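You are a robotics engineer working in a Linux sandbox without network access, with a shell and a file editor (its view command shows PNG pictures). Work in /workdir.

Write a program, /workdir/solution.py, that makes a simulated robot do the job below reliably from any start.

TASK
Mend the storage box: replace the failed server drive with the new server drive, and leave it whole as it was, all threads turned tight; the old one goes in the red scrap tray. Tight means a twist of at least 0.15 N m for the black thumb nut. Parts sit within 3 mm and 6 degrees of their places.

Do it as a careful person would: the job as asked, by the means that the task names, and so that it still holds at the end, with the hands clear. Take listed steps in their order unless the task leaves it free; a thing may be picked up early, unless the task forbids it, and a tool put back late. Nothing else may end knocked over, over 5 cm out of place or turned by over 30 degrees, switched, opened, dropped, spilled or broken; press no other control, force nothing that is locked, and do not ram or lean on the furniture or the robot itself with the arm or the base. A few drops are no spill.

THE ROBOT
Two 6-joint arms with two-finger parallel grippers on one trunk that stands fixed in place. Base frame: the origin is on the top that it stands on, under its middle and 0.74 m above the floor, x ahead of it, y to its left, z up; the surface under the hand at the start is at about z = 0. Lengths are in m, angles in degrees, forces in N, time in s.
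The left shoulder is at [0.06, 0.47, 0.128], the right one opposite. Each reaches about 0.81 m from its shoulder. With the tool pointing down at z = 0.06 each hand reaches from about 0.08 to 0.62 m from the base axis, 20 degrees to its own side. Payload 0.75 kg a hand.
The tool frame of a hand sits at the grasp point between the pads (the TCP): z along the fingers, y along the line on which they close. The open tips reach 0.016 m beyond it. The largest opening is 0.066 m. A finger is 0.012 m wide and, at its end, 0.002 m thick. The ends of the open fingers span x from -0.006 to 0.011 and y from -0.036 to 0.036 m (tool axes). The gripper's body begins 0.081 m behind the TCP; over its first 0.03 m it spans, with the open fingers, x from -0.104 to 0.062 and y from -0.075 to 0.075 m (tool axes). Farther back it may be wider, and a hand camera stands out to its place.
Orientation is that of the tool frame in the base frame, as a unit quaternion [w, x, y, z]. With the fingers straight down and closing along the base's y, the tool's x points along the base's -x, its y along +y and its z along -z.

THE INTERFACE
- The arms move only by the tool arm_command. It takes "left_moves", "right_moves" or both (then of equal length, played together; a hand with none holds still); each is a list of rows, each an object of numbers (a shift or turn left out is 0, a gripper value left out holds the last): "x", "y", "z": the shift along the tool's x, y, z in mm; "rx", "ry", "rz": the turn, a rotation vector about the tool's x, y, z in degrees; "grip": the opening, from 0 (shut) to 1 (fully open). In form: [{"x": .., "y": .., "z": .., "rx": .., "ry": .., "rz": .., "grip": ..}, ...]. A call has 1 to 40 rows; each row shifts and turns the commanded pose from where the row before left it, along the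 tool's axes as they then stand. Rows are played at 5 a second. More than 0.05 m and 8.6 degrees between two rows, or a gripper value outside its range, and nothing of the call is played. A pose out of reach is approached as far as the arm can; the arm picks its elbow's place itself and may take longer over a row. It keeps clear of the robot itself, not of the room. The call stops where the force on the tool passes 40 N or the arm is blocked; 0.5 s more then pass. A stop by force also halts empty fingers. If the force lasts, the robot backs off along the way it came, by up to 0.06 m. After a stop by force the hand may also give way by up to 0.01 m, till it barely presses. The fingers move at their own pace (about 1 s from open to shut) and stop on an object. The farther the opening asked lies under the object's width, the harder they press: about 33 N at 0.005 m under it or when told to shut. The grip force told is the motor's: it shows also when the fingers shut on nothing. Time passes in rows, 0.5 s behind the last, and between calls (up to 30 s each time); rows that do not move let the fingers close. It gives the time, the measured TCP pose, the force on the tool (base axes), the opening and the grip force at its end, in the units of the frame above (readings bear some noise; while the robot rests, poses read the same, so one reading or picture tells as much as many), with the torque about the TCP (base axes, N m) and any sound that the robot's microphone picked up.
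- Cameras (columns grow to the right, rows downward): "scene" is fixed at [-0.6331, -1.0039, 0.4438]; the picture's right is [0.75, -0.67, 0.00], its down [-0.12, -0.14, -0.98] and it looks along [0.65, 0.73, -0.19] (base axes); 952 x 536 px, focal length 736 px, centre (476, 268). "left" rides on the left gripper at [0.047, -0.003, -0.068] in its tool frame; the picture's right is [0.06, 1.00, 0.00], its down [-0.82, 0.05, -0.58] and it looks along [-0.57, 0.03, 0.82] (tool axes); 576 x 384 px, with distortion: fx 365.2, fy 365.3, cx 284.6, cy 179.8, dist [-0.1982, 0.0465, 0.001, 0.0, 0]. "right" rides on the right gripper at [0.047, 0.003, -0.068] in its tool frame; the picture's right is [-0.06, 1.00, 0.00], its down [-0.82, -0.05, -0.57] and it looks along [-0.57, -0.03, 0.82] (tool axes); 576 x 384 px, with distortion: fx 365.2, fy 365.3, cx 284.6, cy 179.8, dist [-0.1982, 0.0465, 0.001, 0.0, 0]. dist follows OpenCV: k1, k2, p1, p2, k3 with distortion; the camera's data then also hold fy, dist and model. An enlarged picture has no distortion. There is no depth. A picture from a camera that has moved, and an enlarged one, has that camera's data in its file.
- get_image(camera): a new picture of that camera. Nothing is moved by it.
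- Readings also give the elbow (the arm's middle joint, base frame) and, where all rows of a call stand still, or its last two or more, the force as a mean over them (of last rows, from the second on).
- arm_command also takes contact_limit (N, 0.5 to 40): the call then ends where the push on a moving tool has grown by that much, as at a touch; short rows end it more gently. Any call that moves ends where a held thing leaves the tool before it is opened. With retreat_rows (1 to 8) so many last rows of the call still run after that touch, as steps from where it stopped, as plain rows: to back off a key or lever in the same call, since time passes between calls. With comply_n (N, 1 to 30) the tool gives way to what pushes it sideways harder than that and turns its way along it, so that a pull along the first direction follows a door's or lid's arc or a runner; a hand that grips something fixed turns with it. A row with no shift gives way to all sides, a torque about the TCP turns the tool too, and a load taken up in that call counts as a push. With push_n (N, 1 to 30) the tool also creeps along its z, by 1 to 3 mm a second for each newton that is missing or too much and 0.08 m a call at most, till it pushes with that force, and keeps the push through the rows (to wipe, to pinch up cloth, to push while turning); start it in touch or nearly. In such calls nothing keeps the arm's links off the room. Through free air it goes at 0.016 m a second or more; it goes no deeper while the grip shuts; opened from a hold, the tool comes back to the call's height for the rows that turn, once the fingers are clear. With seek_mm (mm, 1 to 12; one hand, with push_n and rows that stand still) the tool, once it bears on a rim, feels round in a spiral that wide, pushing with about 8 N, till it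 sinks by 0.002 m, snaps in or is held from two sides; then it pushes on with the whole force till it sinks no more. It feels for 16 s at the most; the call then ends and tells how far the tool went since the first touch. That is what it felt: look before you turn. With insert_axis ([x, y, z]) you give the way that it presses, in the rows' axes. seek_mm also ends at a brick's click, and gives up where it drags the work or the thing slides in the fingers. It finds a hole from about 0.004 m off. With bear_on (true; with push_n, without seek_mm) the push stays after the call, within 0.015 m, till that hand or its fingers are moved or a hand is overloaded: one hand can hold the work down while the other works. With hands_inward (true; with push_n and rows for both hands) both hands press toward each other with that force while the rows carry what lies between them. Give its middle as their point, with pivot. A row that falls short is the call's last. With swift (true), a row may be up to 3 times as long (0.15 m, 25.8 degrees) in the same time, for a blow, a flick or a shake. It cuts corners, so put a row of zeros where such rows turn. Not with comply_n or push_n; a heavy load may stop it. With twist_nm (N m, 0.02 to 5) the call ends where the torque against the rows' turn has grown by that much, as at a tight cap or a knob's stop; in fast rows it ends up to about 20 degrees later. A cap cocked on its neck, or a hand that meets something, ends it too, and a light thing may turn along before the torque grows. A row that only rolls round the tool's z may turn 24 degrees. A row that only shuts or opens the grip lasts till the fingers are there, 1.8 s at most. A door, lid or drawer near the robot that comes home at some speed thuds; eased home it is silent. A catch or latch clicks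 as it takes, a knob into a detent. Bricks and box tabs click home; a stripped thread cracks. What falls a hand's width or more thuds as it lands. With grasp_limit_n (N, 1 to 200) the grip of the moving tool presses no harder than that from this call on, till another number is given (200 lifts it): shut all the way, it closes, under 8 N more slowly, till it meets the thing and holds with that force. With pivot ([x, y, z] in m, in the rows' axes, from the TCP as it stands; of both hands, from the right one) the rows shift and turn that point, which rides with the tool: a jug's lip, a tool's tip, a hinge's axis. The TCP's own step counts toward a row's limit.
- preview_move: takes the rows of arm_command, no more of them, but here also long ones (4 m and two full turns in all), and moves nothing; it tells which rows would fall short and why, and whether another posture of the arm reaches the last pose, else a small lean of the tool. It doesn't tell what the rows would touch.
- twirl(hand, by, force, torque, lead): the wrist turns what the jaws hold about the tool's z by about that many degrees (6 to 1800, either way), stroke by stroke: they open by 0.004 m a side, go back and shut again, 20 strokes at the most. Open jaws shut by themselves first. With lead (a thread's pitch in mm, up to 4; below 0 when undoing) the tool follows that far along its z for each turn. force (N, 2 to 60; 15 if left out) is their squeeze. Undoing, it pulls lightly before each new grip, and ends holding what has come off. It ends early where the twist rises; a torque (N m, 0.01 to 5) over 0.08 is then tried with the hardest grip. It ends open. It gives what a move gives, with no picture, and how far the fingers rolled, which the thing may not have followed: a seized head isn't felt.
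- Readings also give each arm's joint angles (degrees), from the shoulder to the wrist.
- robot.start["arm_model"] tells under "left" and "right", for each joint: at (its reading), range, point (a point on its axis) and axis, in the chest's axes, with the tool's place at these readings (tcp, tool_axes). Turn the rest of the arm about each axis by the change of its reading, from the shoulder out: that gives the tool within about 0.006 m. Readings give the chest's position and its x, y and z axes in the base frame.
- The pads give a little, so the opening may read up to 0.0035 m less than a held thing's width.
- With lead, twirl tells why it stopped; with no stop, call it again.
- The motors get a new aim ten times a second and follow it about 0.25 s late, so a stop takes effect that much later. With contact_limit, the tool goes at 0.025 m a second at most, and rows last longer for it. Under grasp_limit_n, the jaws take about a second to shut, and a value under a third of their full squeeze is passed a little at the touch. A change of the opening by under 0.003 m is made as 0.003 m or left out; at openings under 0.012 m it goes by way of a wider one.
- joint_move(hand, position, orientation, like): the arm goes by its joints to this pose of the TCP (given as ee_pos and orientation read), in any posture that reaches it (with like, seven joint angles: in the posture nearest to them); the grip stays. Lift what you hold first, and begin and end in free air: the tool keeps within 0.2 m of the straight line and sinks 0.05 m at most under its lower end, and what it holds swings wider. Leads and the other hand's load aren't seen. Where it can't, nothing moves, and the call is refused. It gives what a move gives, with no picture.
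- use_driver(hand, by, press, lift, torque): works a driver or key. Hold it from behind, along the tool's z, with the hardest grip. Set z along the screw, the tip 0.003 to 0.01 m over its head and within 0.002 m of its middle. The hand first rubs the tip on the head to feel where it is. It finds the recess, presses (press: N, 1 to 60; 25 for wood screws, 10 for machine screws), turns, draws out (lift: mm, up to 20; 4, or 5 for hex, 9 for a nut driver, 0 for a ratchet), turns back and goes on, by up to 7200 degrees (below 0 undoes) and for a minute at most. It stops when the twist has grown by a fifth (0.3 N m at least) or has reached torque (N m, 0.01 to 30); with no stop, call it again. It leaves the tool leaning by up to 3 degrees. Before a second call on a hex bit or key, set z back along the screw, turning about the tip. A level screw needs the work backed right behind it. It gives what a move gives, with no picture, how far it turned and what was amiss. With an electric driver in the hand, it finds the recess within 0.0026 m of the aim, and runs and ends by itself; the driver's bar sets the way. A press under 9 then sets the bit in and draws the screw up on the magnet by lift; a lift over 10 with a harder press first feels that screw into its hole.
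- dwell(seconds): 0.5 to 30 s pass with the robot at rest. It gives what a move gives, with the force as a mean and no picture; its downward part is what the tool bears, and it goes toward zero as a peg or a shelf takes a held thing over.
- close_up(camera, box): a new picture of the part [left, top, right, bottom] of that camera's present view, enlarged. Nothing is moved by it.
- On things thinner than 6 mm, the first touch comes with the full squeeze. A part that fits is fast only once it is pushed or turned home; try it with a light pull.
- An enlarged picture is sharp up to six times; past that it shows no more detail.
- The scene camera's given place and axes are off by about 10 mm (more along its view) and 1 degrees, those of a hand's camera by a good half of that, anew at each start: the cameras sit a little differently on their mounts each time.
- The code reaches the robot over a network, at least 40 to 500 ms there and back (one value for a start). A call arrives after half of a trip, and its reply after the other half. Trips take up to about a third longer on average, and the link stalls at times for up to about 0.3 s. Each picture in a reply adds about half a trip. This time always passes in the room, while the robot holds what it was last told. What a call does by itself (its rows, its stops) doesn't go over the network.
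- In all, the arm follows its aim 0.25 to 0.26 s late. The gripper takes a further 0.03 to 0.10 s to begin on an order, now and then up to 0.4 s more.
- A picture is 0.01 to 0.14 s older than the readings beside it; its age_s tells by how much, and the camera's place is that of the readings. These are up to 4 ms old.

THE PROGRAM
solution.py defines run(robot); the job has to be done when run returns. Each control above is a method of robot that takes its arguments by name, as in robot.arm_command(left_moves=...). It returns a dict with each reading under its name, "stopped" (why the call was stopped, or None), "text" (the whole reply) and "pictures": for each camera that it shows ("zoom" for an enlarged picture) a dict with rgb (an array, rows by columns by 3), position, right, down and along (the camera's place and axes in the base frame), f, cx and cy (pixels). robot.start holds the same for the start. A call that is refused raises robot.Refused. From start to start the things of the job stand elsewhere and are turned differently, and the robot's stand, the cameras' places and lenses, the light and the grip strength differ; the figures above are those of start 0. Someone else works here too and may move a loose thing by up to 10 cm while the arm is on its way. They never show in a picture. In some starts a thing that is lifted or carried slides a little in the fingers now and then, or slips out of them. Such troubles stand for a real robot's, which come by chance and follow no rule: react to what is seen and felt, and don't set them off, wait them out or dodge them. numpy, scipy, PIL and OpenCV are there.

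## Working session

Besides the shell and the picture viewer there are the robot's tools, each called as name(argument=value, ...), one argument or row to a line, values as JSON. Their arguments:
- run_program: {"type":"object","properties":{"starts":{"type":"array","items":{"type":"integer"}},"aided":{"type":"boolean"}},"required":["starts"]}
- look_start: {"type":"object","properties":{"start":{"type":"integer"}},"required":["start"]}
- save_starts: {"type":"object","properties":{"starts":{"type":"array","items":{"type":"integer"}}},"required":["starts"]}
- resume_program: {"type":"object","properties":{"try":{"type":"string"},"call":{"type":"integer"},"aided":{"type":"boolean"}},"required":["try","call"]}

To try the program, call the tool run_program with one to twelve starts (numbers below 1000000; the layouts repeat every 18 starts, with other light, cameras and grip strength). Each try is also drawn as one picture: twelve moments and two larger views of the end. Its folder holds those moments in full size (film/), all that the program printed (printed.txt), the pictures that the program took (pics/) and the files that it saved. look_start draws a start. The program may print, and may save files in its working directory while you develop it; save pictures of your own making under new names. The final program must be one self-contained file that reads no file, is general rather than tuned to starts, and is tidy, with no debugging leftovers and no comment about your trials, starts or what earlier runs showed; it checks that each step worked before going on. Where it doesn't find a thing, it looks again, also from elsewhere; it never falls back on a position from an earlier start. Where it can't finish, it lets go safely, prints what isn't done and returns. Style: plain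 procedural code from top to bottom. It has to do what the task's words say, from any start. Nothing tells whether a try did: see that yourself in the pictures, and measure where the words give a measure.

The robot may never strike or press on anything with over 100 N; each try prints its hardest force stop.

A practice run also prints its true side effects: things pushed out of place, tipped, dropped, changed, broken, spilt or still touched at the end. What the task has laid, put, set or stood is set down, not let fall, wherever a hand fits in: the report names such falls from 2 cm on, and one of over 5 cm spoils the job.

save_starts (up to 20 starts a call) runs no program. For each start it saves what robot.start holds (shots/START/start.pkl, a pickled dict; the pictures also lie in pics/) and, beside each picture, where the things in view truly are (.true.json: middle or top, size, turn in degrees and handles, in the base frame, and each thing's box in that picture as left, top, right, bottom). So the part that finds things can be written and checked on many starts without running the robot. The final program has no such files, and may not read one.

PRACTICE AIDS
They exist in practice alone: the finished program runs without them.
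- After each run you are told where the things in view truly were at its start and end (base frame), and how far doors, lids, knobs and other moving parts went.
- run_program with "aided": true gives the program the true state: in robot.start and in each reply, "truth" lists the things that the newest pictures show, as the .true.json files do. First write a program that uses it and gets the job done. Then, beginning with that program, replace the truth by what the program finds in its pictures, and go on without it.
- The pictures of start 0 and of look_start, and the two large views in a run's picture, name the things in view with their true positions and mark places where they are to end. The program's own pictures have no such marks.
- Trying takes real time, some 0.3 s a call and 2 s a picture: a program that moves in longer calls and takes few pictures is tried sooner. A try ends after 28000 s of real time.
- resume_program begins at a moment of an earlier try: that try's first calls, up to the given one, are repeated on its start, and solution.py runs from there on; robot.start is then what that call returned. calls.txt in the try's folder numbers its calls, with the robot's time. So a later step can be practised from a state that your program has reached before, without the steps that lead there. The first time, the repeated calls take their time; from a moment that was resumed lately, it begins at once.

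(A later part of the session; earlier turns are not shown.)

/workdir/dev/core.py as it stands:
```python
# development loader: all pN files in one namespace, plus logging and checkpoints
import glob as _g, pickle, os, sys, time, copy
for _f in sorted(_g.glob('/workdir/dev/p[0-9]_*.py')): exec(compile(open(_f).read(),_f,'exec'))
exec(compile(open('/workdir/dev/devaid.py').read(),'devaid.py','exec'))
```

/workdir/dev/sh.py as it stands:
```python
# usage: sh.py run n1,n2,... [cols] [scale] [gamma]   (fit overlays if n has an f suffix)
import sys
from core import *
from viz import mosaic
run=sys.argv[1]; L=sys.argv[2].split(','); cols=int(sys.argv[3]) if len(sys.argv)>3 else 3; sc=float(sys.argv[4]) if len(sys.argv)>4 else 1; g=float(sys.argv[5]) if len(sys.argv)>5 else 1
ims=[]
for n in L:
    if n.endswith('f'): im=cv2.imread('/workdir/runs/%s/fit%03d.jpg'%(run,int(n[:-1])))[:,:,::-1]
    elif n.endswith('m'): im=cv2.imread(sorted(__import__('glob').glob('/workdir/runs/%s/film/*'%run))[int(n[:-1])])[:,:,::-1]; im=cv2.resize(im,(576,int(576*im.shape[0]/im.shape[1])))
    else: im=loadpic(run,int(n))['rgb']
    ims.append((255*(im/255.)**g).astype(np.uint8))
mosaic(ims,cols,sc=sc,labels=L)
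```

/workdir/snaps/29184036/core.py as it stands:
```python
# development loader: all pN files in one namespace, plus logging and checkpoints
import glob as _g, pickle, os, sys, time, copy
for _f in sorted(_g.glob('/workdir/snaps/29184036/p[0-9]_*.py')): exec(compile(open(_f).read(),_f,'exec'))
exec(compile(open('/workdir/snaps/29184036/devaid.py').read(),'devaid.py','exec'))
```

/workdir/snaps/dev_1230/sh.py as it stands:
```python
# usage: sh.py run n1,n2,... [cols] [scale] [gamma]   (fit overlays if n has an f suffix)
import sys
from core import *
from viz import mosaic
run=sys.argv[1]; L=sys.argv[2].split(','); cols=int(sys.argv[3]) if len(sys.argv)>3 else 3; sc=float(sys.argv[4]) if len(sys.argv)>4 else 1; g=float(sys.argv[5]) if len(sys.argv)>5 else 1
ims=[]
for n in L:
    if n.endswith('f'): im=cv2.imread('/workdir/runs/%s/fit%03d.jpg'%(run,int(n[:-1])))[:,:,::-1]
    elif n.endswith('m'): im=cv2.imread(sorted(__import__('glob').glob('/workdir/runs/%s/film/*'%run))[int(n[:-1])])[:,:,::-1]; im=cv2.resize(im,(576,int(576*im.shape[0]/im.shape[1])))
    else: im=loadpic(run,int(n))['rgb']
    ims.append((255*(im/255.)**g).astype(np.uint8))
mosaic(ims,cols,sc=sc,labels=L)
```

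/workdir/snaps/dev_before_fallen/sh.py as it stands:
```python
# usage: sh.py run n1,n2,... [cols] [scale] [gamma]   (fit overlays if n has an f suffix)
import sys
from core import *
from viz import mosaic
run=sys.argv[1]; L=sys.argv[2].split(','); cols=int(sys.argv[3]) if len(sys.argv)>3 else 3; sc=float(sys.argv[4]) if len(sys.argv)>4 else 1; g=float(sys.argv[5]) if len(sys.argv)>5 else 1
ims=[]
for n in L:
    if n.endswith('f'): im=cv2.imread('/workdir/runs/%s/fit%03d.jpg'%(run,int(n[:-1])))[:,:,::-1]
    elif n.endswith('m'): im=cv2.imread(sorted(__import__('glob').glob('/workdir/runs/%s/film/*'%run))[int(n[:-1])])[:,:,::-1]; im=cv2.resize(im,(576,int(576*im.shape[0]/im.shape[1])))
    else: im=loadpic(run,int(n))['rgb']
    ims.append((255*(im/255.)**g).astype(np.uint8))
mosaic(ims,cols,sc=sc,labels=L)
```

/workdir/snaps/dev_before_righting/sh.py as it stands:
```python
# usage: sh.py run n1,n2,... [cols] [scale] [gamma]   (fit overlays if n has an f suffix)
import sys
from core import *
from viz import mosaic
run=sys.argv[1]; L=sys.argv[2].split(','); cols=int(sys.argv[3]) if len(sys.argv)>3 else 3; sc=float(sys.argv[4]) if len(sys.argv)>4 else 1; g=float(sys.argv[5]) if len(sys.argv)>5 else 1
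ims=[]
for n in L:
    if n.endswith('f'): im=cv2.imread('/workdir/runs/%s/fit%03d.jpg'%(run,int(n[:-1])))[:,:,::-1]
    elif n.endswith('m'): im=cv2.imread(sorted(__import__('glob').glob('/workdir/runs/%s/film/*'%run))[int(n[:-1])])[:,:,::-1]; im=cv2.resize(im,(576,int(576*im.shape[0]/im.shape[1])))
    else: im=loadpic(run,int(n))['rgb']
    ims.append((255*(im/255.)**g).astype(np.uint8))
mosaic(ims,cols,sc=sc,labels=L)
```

View /workdir/pics/a.png

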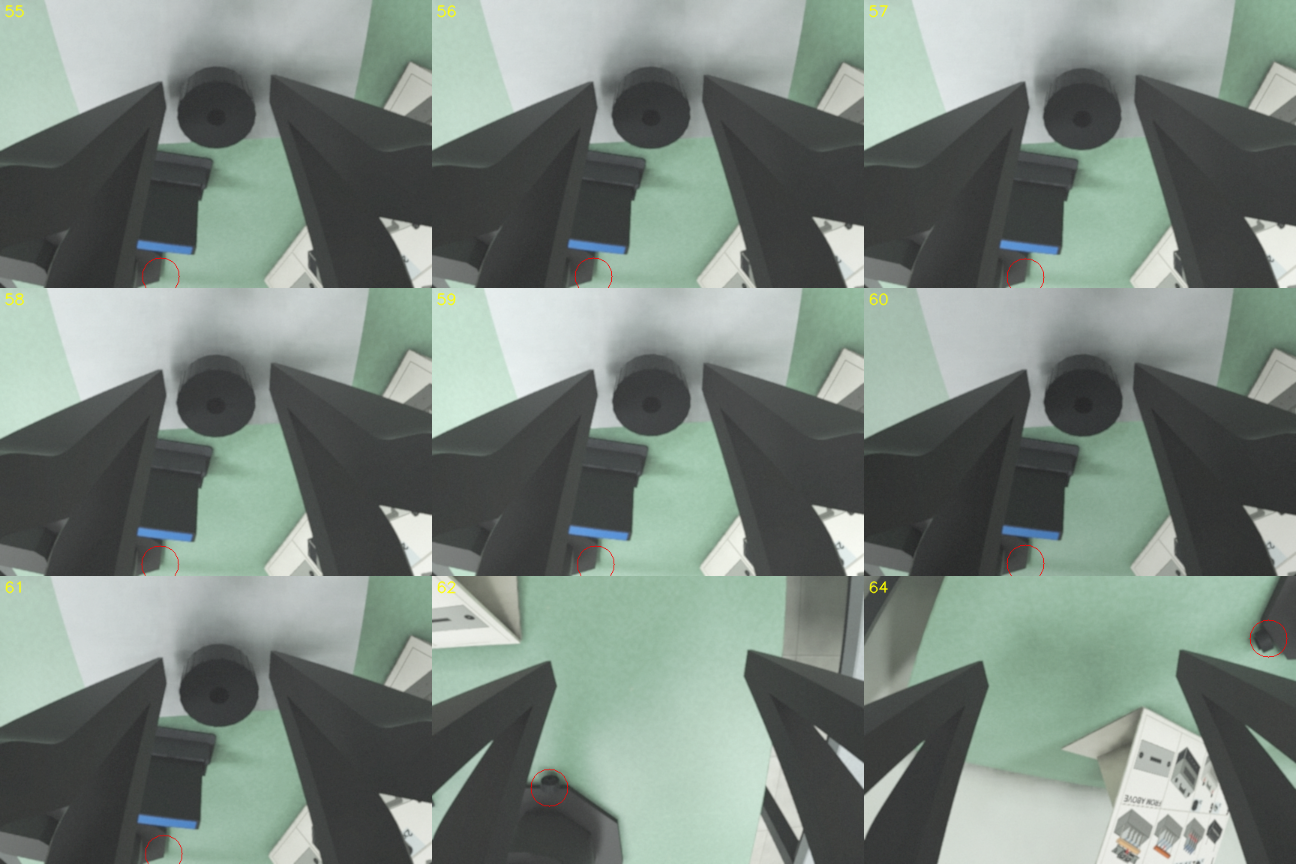

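View /workdir/pics/b.png

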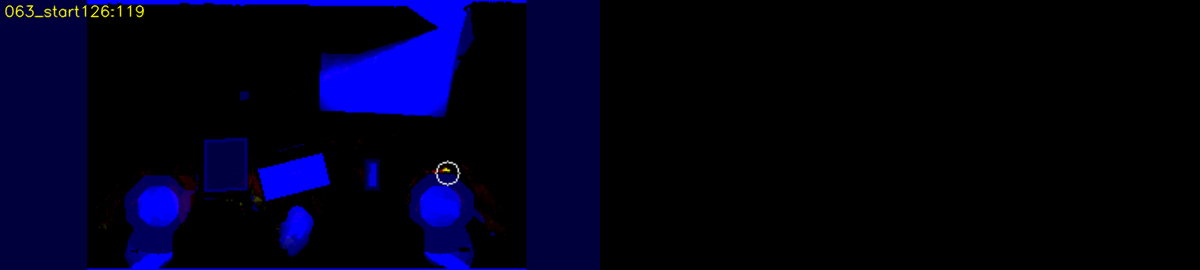

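```bash
cd /workdir; grep -n -E "TOSS|TROUBLE|FOUND|choose_pinch|> (set_down|pick|drag)|free_spot|close_on" runs/063_start134/trace.txt | cut -c1-150 | sed -n '/TOSS/,$p' | sed -n '12,75p'
```

```text
787:   FOUND bar [p118 no t27/80 e564] [0.241, 0.278, 0.038]
851:   FOUND bar [p146 ok t81/80 e3] [0.241, 0.278, 0.038]
852:  = choose_pinch bar -> left (0 10 7 y-171 t90) 0.013  #504
853:  > pick left bar (0 10 7 y-171 t90) #504
864:   = close_on left bar -> None F[-0.2  0.5 -0.1] w13.0 #513
869:  = free_spot left bar -> (392 424 15 y-28 t40)  #515
870:  > set_down left bar (392 424 15 y-28 t40) #515
938:   FOUND bar [p155 ok t90/90 e4] [0.379, 0.413, 0.012]
939:  = choose_pinch bar -> left (0 10 7 y-171 t90) 0.013  #531
940:  > pick left bar (0 10 7 y-171 t90) #531
951:   = close_on left bar -> None F[-0.1  0.2 -0.1] w13.0 #541
956:  = free_spot left bar -> (392 424 16 y-28 t40)  #543
957:  > set_down left bar (392 424 16 y-28 t40) #543
1042:   FOUND bar [p164 ok t90/90 e4] [0.382, 0.407, 0.012]
1043:  = choose_pinch bar -> left (4 10 7 y171 t90) 0.013  #558
1044:  > pick left bar (4 10 7 y171 t90) #558
1055:   = close_on left bar -> None F[0.9 1.  1.3] w13.0 #566
1060:  = free_spot left bar -> (429 576 16 y178 t40)  #568
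1061:  > set_down left bar (429 576 16 y178 t40) #568
1135:   FOUND bar [p173 ok t90/90 e3] [0.429, 0.591, 0.012]
1136:  = choose_pinch bar -> left (-4 10 7 y9 t90) 0.013  #584
1137:  > pick left bar (-4 10 7 y9 t90) #584
1148:   = close_on left bar -> None F[-2.2 -0.3  0. ] w13.0 #593
1153:  = free_spot left bar -> (392 424 16 y-28 t40)  #595
1154:  > set_down left bar (392 424 16 y-28 t40) #595
1239:   FOUND bar [p182 ok t90/90 e3] [0.385, 0.409, 0.012]
1240:  = choose_pinch bar -> left (4 10 7 y171 t90) 0.013  #610
1241:  > pick left bar (4 10 7 y171 t90) #610
1252:   = close_on left bar -> None F[0.1 0.  1.3] w13.0 #618
1257:  = free_spot left bar -> (429 576 16 y178 t40)  #620
1258:  > set_down left bar (429 576 16 y178 t40) #620
1331:   FOUND bar [p191 ok t90/90 e4] [0.429, 0.592, 0.012]
1332:  = choose_pinch bar -> left (-4 10 7 y9 t90) 0.013  #637
1333:  > pick left bar (-4 10 7 y9 t90) #637
1344:   = close_on left bar -> None F[ 0.6 -0.1  0. ] w13.0 #645
1349:  = free_spot left bar -> (392 424 16 y-28 t40)  #647
1350:  > set_down left bar (392 424 16 y-28 t40) #647
1360: TROUBLE the fallen bar can't be set upright
1422:   FOUND bar [p200 ok t90/90 e3] [0.383, 0.409, 0.012]
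1423:  = choose_pinch bar -> left (4 10 7 y171 t90) 0.013  #665
1424:  > pick left bar (4 10 7 y171 t90) #665
1435:   = close_on left bar -> None F[-0.8 -0.2 -0.5] w13.0 #673
1440:  = free_spot left bar -> (429 576 16 y178 t40)  #675
1441:  > set_down left bar (429 576 16 y178 t40) #675
1514:   FOUND bar [p209 ok t90/90 e4] [0.43, 0.589, 0.012]
1515:  = choose_pinch bar -> left (-4 10 7 y9 t90) 0.013  #692
1516:  > pick left bar (-4 10 7 y9 t90) #692
1527:   = close_on left bar -> None F[ 1.9  1.5 -0.5] w13.0 #700
1532:  = free_spot left bar -> (392 425 17 y-28 t45)  #702
1533:  > set_down left bar (392 425 17 y-28 t45) #702
1591:   FOUND bar [p218 ok t90/90 e4] [0.391, 0.404, 0.012]
1592:  = choose_pinch bar -> left (-0 10 7 y-9 t90) 0.013  #718
1593:  > pick left bar (-0 10 7 y-9 t90) #718
1604:   = close_on left bar -> None F[ 1.1 -0.5 -0.2] w13.0 #726
1609:  = free_spot left bar -> (409 556 14 y178 t40)  #728
1610:  > set_down left bar (409 556 14 y178 t40) #728
1674:   FOUND bar [p227 ok t89/90 e5] [0.413, 0.568, 0.012]
1675:  = choose_pinch bar -> left (-0 10 7 y-9 t90) 0.013  #744
1676:  > pick left bar (-0 10 7 y-9 t90) #744
1687:   = close_on left bar -> None F[ 2.1  0.5 -0.5] w13.0 #752
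1692:  = free_spot left bar -> (409 556 14 y178 t40)  #754
1693:  > set_down left bar (409 556 14 y178 t40) #754
1775:   FOUND bar [p236 ok t179/150 e7] [0.418, 0.559, 0.012]
1776:  = choose_pinch bar -> left (-7 0 -1 y0 t36) 0.023  #770
```

```bash
cd /workdir; awk '/TOSS bridge 25/{f=1} f' runs/063_start134/trace.txt | grep -v -E "^ *pic|travel (left|right).*w66" | cut -c1-170 | head -90
```

```text
 ==== TOSS bridge 25
 > fetch bridge . #1032
  = choose_grasp bridge (470 -659 -0 y180 t0) -> right (0 0 20 y180 t0) (216 -90 130 y-37 t0)  #1032
  > locate bridge right #1032
  = choose_grasp bridge (470 -659 0 y180 t0) -> right (0 0 20 y180 t0) (216 -90 130 y-37 t0)  #1035
  > pick right bridge (0 0 20 y180 t0) #1035
   > reach_for right bridge (0 0 20 y180 t0) #1035
     = line right (470 -659 70 y-0 t0) -> None [-0.6  0.7  0.5] F[ 0.1 -0.9 -0.6] w66.0 #1038
    = line right (469 -659 42 y-0 t0) -> None [-0.2 -0.6  0.9] F[-0.3  0.4  0. ] w66.0 #1040
    = settle right . -> 0.5826 [-0.2 -0.6  0.9 -0.2  0.   0.1] #1040
    = line right (468 -659 20 y-0 t0) -> None [-0.  -0.4 -0.2] F[ 0.7 -0.7  0.2] w66.0 #1042
    = settle right . -> 0.3854 [-0.  -0.4 -0.2 -0.1  0.1  0.1] #1042
   = close_on right bridge -> None F[0.5 0.  0. ] w49.0 #1044
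   = line right (469 -659 59 y-0 t0) -> None [-1.   0.8 -2. ] F[ 1.2  0.  -1.6] w49.0 #1045
   = check_hold bridge . -> None off seat [ 545.5 -298.7  -91.3   -0.1   -0.1 -142.9] #1046
 = travel right (216 -90 189 y143 t0) -> None [ 1.3 -1.7  2.2] F[ 0.5 -0.1 -1.9] w49.0 #1047
 > watch right bridge 1 #1047
 = check_hold bridge . -> None off seat [ 2.8 -0.4 42.8 -1.1 -2.2  0. ] #1050
 = settle right . -> 0.752 [-1.5  1.2  1.7 -0.2  0.1 -0.1] #1051
 = line right (216 -90 181 y143 t0) -> None [-0.4 -1.1  0.2] F[-0.7 -0.6 -2.5] w49.0 #1052
 = check_hold bridge . -> None off seat [ 0.4 -1.  32.3  0.   0.  -0.1] #1054
 = settle right . -> 0.8111 [-0.1 -0.3  1.2  0.   0.   0.2] #1055
 = feel_about right (216 -90 176 y143 t0) -> None [-0.5 -0.9 -4.2 -0.4 -0.  -0.1] F[-0.1 -2.3 -3.2] w49.0 #1056
 = line right (216 -90 173 y143 t0) -> None [-0.9  0.9  0.5] F[ 0.6  2.4 -0.6] w49.0 #1057
 = check_hold bridge . -> None off seat [-1.   0.4 24.7  0.1  0.1 -0.1] #1059
 = line right (215 -89 168 y143 t0) -> None [-0.3 -1.3 -2.1] F[ 0.2 -2.7 -2.8] w49.0 #1060
 = line right (215 -89 216 y142 t0) -> None [-0.9 -0.4  1.2] F[-1.1 -1.5  0.3] w66.0 #1063
 > free_hands #1063
 > recover bridge #1065
  > find_fallen bridge #1065
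   likely [(94, np.float64(-0.8), True), (77, np.float64(-0.8), False), (68, np.float64(1.0), False), (68, np.float64(-1.0), False), (55, np.float64(0.0), False), (33, np
   guess (163 2 148 y-108 t35) -0.82 -> (163 2 148 y-108 t35) -0.82 worth 0.109
   guess (160 12 133 y-108 t35) 0.82 -> (160 12 133 y-108 t35) 0.82 worth 0.072
   guess (177 27 180 y-119 t34) -0.83 -> (177 27 180 y-119 t34) -0.83 worth 0.138
   guess (168 32 180 y61 t34) -0.83 -> (168 32 180 y61 t34) -0.83 worth 0.105
   guess (215 -89 68 y-38 t0) 1.00 -> (221 -79 72 y-33 t7) 0.99 worth 0.239
   guess (215 -89 86 y-38 t0) -1.00 -> (220 -82 86 y-34 t13) -0.97 worth 0.248
   FOUND bridge [p336 no t167/7 e61] [0.214, -0.1, 0.135]
   likely [(110, np.float64(-0.8), True), (88, np.float64(-0.8), False), (81, np.float64(-1.0), False), (67, np.float64(0.0), False), (66, np.float64(0.0), False), (43, n
   likely [(80, np.float64(-0.7), True), (45, np.float64(-0.8), False), (43, np.float64(0.0), False), (32, np.float64(-1.0), False), (8, np.float64(0.0), False), (5, np.f
   guess (215 42 205 y-142 t44) -0.72 -> (215 42 205 y-142 t44) -0.72 worth 0.179
   guess (213 54 192 y-142 t44) 0.72 -> (213 54 192 y-142 t44) 0.72 worth 0.160
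   guess (239 71 197 y30 t41) -0.75 -> (239 71 197 y30 t41) -0.75 worth 0.139
   guess (238 83 183 y30 t41) 0.75 -> (238 83 183 y30 t41) 0.75 worth 0.116
   FOUND bridge [p340 no t136/7 e161] [0.214, -0.1, 0.135]
   likely [(213, np.float64(1.0), False), (137, np.float64(-1.0), False), (99, np.float64(-0.7), True), (32, np.float64(0.0), False), (9, np.float64(-0.8), False), (7, np
   guess (212 -96 126 y145 t0) 1.00 -> (212 -97 126 y147 t3) 1.00 worth 0.721
   guess (212 -96 126 y-35 t0) 1.00 -> (212 -97 126 y-33 t3) 1.00 worth 0.700
   guess (215 42 205 y-142 t44) -0.72 -> (215 42 205 y-142 t44) -0.72 worth 0.164
   guess (213 54 192 y-142 t44) 0.72 -> (213 54 192 y-142 t44) 0.72 worth 0.100
   guess (245 -67 130 y-63 t0) 1.00 -> (245 -67 130 y-63 t0) 1.00 worth 0.239
   FOUND bridge [p344 ok t3/7 e4] [0.214, -0.1, 0.135]
   > survey #1091
   likely [(469, np.float64(-0.2), True), (458, np.float64(0.0), False), (431, np.float64(0.0), False), (407, np.float64(-0.8), False), (227, np.float64(-1.0), False), (1
   likely [(627, np.float64(-0.5), True), (588, np.float64(-0.8), False), (573, np.float64(0.0), False), (558, np.float64(0.0), False), (406, np.float64(-1.0), False), (3
   guess (246 -836 73 y-163 t59) -0.52 -> (246 -836 73 y-163 t59) -0.52 worth 0.094
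   guess (244 -852 63 y-163 t59) 0.52 -> (244 -852 63 y-163 t59) 0.52 worth 0.053
   guess (282 -894 28 y1 t34) -0.83 -> (282 -894 28 y1 t34) -0.83 worth 0.167
   guess (282 -904 28 y-179 t34) -0.83 -> (282 -904 28 y-179 t34) -0.83 worth 0.116
   guess (252 -837 100 y-10 t90) 0.00 -> (252 -837 100 y-10 t90) 0.00 worth 0.102
   guess (248 -855 100 y170 t90) 0.00 -> (248 -855 100 y170 t90) 0.00 worth 0.083
   guess (273 -851 26 y-4 t90) 0.00 -> (273 -851 26 y-4 t90) 0.00 worth 0.140
   guess (272 -869 26 y176 t90) 0.00 -> (270 -872 26 y-180 t89) -0.01 worth 0.251
   guess (252 -795 105 y89 t81) -0.16 -> (252 -795 105 y89 t81) -0.16 worth 0.124
   guess (254 -813 102 y89 t81) 0.16 -> (254 -813 102 y89 t81) 0.16 worth 0.094
   FOUND bridge [p372 no t91/None eNone] None
   likely [(889, np.float64(-0.7), True), (844, np.float64(-0.8), False), (742, np.float64(0.0), False), (738, np.float64(0.0), False), (613, np.float64(-1.0), False), (4
   guess (281 -921 49 y22 t49) -0.66 -> (281 -921 49 y22 t49) -0.66 worth 0.024
   guess (282 -934 37 y22 t49) 0.66 -> (282 -934 37 y22 t49) 0.66 worth 0.004
   guess (296 -925 28 y14 t34) -0.83 -> (296 -925 28 y14 t34) -0.83 worth 0.003
   guess (299 -934 28 y-166 t34) -0.83 -> (299 -934 28 y-166 t34) -0.83 worth 0.000
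   guess (258 -953 100 y6 t90) 0.00 -> (258 -953 100 y6 t90) 0.00 worth 0.096
   guess (260 -971 100 y-174 t90) 0.00 -> (260 -971 100 y-174 t90) 0.00 worth 0.084
   guess (305 -961 26 y13 t90) 0.00 -> (305 -961 26 y13 t90) 0.00 worth 0.009
   guess (309 -979 26 y-167 t90) 0.00 -> (309 -979 26 y-167 t90) 0.00 worth 0.003
   guess (270 -872 26 y-180 t89) -0.01 -> (270 -872 26 y-180 t89) -0.01 worth 0.242
   guess (270 -854 26 y-180 t89) 0.01 -> (270 -854 26 y-180 t89) 0.01 worth 0.029
   FOUND bridge [p376 no t91/None eNone] None
   likely [(862, np.float64(-0.7), True), (778, np.float64(-0.8), False), (763, np.float64(0.0), False), (705, np.float64(0.0), False), (557, np.float64(-1.0), False), (4
   likely [(781, np.float64(-0.6), True), (719, np.float64(0.0), False), (699, np.float64(-0.8), False), (690, np.float64(0.0), False), (447, np.float64(-1.0), False), (3
   guess (213 -928 50 y-17 t53) -0.60 -> (213 -928 50 y-17 t53) -0.60 worth 0.000
   guess (213 -943 39 y-17 t53) 0.60 -> (213 -943 39 y-17 t53) 0.60 worth 0.000
   guess (191 -1015 100 y6 t90) 0.00 -> (191 -1015 100 y6 t90) 0.00 worth 0.048
   guess (193 -1033 100 y-174 t90) 0.00 -> (193 -1033 100 y-174 t90) 0.00 worth 0.033
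   guess (339 -1006 28 y19 t34) -0.83 -> (339 -1006 28 y19 t34) -0.83 worth 0.003
   guess (343 -1016 28 y-161 t34) -0.83 -> (343 -1016 28 y-161 t34) -0.83 worth 0.006
   guess (275 -1018 26 y11 t90) 0.00 -> (275 -1018 26 y11 t90) 0.00 worth 0.002
   guess (278 -1036 26 y-169 t90) 0.00 -> (278 -1036 26 y-169 t90) 0.00 worth 0.001
   guess (213 -925 51 y158 t49) -0.66 -> (213 -925 51 y158 t49) -0.66 worth 0.001
   guess (213 -939 39 y158 t49) 0.66 -> (213 -939 39 y158 t49) 0.66 worth 0.001
```

```bash
cd /workdir; sed -n 852,882p runs/063_start134/trace.txt | cut -c1-170; sed -n 1056,1074p runs/063_start134/trace.txt | cut -c1-170; grep -n -E "TOSS|TROUBLE|FOUND|choose_pinch|> (set_down|drag)|close_on|line .*w1[23]" runs/063_start136/trace.txt | sed -n '/TOSS/,$p' | cut -c1-150 | head -70; cd dev; python3 sh.py 063_start134 153f,154f,155,156,162f,163f 3 0.75 0.8
```

```text
  = choose_pinch bar -> left (0 10 7 y-171 t90) 0.013  #504
  > pick left bar (0 10 7 y-171 t90) #504
   > reach_for left bar (0 10 7 y-171 t90) #504
     = line left (247 280 87 y140 t10) -> None [-0.2 -0.3  2.2] F[-1.4  1.3  0.6] w30.0 #506
    = travel left (247 280 87 y140 t10) -> None [-0.2 -0.3  2.2] F[-1.4  1.3  0.6] w30.0 #506
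    pic 150 l bar 0.97 n116 e0.33 [-1.6 -4.1 -0.4 -0.2  0.  -0.4] REJECTED
    = line left (244 279 69 y140 t10) -> None [0.7 1.6 0.7] F[-1.4  1.2  0.6] w30.0 #508
    = settle left . -> 0.3131 [ 0.3 -0.1  0.  -0.2 -0.2 -0.3] #509
    pic 151 l bar 0.97 n130 e0.33 [-2.2 -4.3 -0.3 -0.2  0.  -0.4] REJECTED
    = line left (241 277 48 y140 t10) -> None [ 0.1 -0.2  0.6] F[-1.   0.4 -0.8] w30.0 #511
    = settle left . -> 0.6121 [ 0.1 -0.2  0.6  0.1 -0.1 -0.3] #511
    pic 152 l bar 0.96 n122 e0.29 [-2.2 -3.2 -0.5 -0.1  0.  -0.2] REJECTED
   = close_on left bar -> None F[-0.2  0.5 -0.1] w13.0 #513
   = line left (241 276 88 y140 t10) -> None [-1.   1.3 -2.1] F[-0.4 -1.3 -1.9] w13.0 #514
    pic 153 l bar 0.95 n93 e0.29 [-1.3 -3.1  1.2 -0.1 -0.1  0.1] 
    pic 153 l bar 1.00 n103 e1.00 [ 8.6 -2.4  1.2 -0.1 -0.1  0.8] 
   = check_hold bar . -> None off seat [-307.7  159.7  -46.5   77.3   24.7    9.3] #515
  = free_spot left bar -> (392 424 15 y-28 t40)  #515
  > set_down left bar (392 424 15 y-28 t40) #515
    = line left (240 278 111 y140 t10) -> None [-1.6  2.4 -2.5] F[ 1.1  0.4 -1.9] w13.0 #516
   = travel left (391 432 70 y158 t50) -> None [-0.4 -3.5  0.8] F[ 0.8  0.3 -1.1] w13.0 #517
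    pic 154 l bar 0.98 n102 e1.00 [ 3.3 -0.7 -0.  -0.   0.  -0.6] 
    pic 154 l bar 0.98 n103 e1.00 [ 5.  -1.  -0.  -0.   0.  -0.9] 
   = check_hold bar . -> None off seat [-363.8  355.9  -61.    36.3   16.2   30.7] #518
   = line left (388 433 38 y158 t50) -> None [-0.4 -0.7  0.1] F[ 0.2  0.3 -0.4] w13.0 #519
   = settle left . -> 0.5246 [-0.4 -0.7  0.1 -0.3  0.4 -0.1] #519
   = line left (388 433 28 y158 t50) -> None [-0.6 -0.5 -0.1] F[-4.  -1.  -0.4] w13.0 #520
   > let_go left bar #520
    = line left (399 461 54 y158 t50) -> None [ 0.1  0.  -1.9] F[ 0.8  0.5 -1.7] w30.0 #522
  > find_fallen bar #522
    = line left (399 461 146 y159 t50) -> None [-0.1 -0.1 -0.5] F[-0.1  0.5 -1. ] w30.0 #523
   = line left (383 406 64 y153 t9) -> None [-1.6  0.8 -2. ] F[ 0.7  1.2 -1.2] w13.0 #567
    pic 171 l bar 1.00 n105 e1.00 [-0.1 -0.9  1.1  0.1  0.1  0.3] 
    pic 171 l bar 1.00 n106 e1.00 [-0.  -1.   1.1  0.1  0.1  0.6] 
   = check_hold bar . -> None off seat [-365.6  346.5  -67.9   87.3   26.8   27.4] #568
  = free_spot left bar -> (429 576 16 y178 t40)  #568
  > set_down left bar (429 576 16 y178 t40) #568
   = travel left (427 570 70 y-9 t50) -> None [-1.2 -0.1 -0.7] F[-0.3 -0.9 -0.4] w13.0 #569
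    pic 172 l bar 1.00 n107 e1.00 [-0.  -1.1  0.1  0.   0.   0. ] 
    pic 172 l bar 1.00 n107 e1.00 [ 0.  -1.3  0.1 -0.   0.   0.1] 
   = check_hold bar . -> None off seat [-487.   463.5  -61.9   18.2  -44.7 -111.8] #570
   = line left (427 569 39 y-9 t50) -> None [ 1.2 -0.7 -0.4] F[ 0.6 -0.3 -1.3] w13.0 #571
   = settle left . -> 0.3937 [ 1.2 -0.7 -0.4 -0.1 -0.1 -0.2] #571
   = line left (427 569 29 y-9 t50) -> None [-0.7  0.1  1.4] F[-2.4 -0.3 -0.3] w13.0 #572
   > let_go left bar #572
    = line left (422 538 56 y-9 t50) -> None [-2.7  1.4  0.9] F[-1.1  0.  -0.3] w30.0 #574
  > find_fallen bar #574
    = line left (419 540 146 y-9 t51) -> None [-1.4 -0.  -0.7] F[ 0.6  0.2 -0.9] w30.0 #575
   = travel left (473 376 214 y-80 t25) -> None [ 1.2 -0.1  0.1] F[ 4.2 -1.4  2.3] w66.0 #577
   = travel left (390 590 305 y160 t15) -> None [-1.   1.9 -1.7] F[1.4 0.7 0.7] w66.0 #579
403: ==== TOSS bar 0
422:   = close_on left bar -> None F[-1.1 -0.5  0.2] w23.0 #367
481:   FOUND bar [p91 no t146/90 e454] [0.467, 0.246, 0.012]
536:   FOUND bar [p95 no t90/90 e491] [0.467, 0.246, 0.012]
606:   FOUND bar [p99 no t179/90 e492] [0.467, 0.246, 0.012]
675:   FOUND bar [p103 no t30/90 e477] [0.467, 0.246, 0.012]
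740:   FOUND bar [p131 ok t91/90 e3] [0.467, 0.246, 0.012]
741:  = choose_pinch bar -> left (-0 10 7 y-9 t90) 0.013  #468
753:   = close_on left bar -> None F[ 4.8 -0.9  2.3] w12.9 #478
754:   = line left (467 244 61 y8 t9) -> None [-3.6  2.  -7.4] F[ 0.6 -1.  -2.2] w12.9 #479
759:  > set_down left bar (471 525 18 y-3 t45) #480
760:    = line left (463 247 66 y8 t10) -> None [-3.7  1.2 -7.8] F[-2.4  0.8 -2.1] w12.9 #481
765:   = line left (473 527 37 y-9 t45) -> None [-1.1 -0.1 -0.3] F[-0.2 -0.2 -0.5] w12.9 #485
767:   = line left (473 527 28 y-9 t45) -> None [-0.3 -0.5  0.2] F[-2.4 -1.7 -0.8] w12.9 #486
831:   FOUND bar [p140 ok t90/90 e4] [0.472, 0.502, 0.012]
832:  = choose_pinch bar -> left (4 10 7 y171 t90) 0.013  #498
844:   = close_on left bar -> None F[-2.5  0.1  0.1] w12.9 #511
845:   = line left (481 503 65 y177 t9) -> None [ 0.3 -0.2 -2.8] F[ 1.3 -0.8 -1.8] w12.9 #512
850:  > set_down left bar (471 524 16 y-2 t40) #513
855:   = line left (474 530 38 y171 t50) -> None [-1.5 -0.5 -0.1] F[-0.9 -0.5 -0.9] w12.9 #516
857:   = line left (474 530 29 y171 t50) -> None [ 0.7 -0.   0.2] F[0.  0.4 0.7] w12.9 #517
922:   FOUND bar [p149 ok t90/90 e4] [0.467, 0.506, 0.012]
923:  = choose_pinch bar -> left (4 10 7 y171 t90) 0.013  #528
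935:   = close_on left bar -> None F[1.9 1.  1.7] w12.9 #536
936:   = line left (476 508 63 y178 t8) -> None [-1.   0.3 -5.5] F[ 2.8  0.3 -1.6] w12.9 #537
941:  > set_down left bar (471 524 16 y-2 t40) #538
946:   = line left (475 529 37 y171 t50) -> None [ 0.7 -0.6  0.9] F[0.8 1.  0.1] w12.9 #541
948:   = line left (475 529 28 y171 t50) -> None [-0.3 -0.9  0.1] F[-1.5 -0.9  0.8] w12.9 #542
1004:   FOUND bar [p158 ok t0/0 e3] [0.467, 0.528, 0.007]
1005: ==== TOSS bar 0
1023:   = close_on left bar -> None F[-0.9 -0.5  0.9] w23.0 #569
1034: ==== TOSS bar 15
1177:   FOUND bar [p201 ok t92/90 e3] [0.426, 0.517, 0.012]
1178:  = choose_pinch bar -> left (0 10 7 y-171 t90) 0.013  #668
1190:   = close_on left bar -> None F[-3.1 -0.1  0.7] w12.9 #679
1191:   = line left (428 517 62 y173 t9) -> None [ 0.7  0.4 -2.9] F[ 4.8  1.2 -1.6] w12.9 #680
1196:  > set_down left bar (369 524 16 y2 t40) #681
1201:   = line left (370 530 38 y-171 t50) -> None [-0.1 -0.6  0. ] F[-0.1 -0.5 -0.3] w12.9 #684
1203:   = line left (370 530 28 y-171 t50) -> None [-0.3 -0.2  0.5] F[-2.1 -1.5  0.7] w12.9 #685
1278:   FOUND bar [p210 ok t0/0 e2] [0.365, 0.527, 0.007]
1296:   = close_on left bar -> None F[0.5 0.2 0.1] w23.0 #707
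1339: ==== TOSS bridge 15
1358:   = close_on left bridge -> None F[ 1.3 -0.5 -0.4] w49.1 #743
1479:   FOUND bridge [p238 ok t4/6 e2] [0.211, -0.03, 0.138]
1480:  = choose_pinch bridge -> left (-2 -0 20 y0 t0) 0.05  #777
1492:   = close_on left bridge -> None F[ 1.4 -5.6  2.1] w49.1 #789
1500:  > set_down left bridge (350 340 0 y0 t0) #792
1561:   FOUND bridge [p247 ok t0/0 e1] [0.347, 0.339, 0.009]
1562: ==== TOSS bridge 25
1580:   = close_on left bridge -> None F[-0.6  0.3  0.2] w51.0 #824
1701:   FOUND bridge [p262 ok t5/6 e3] [0.226, -0.035, 0.136]
1702:  = choose_pinch bridge -> left (33 -0 20 y0 t0) 0.05  #855
1715:   = close_on left bridge -> None F[ 2.6 -4.9  1.8] w49.3 #868
1723:  > set_down left bridge (350 340 0 y150 t0) #871
1783:   FOUND bridge [p271 ok t0/0 e2] [0.346, 0.339, 0.009]
```

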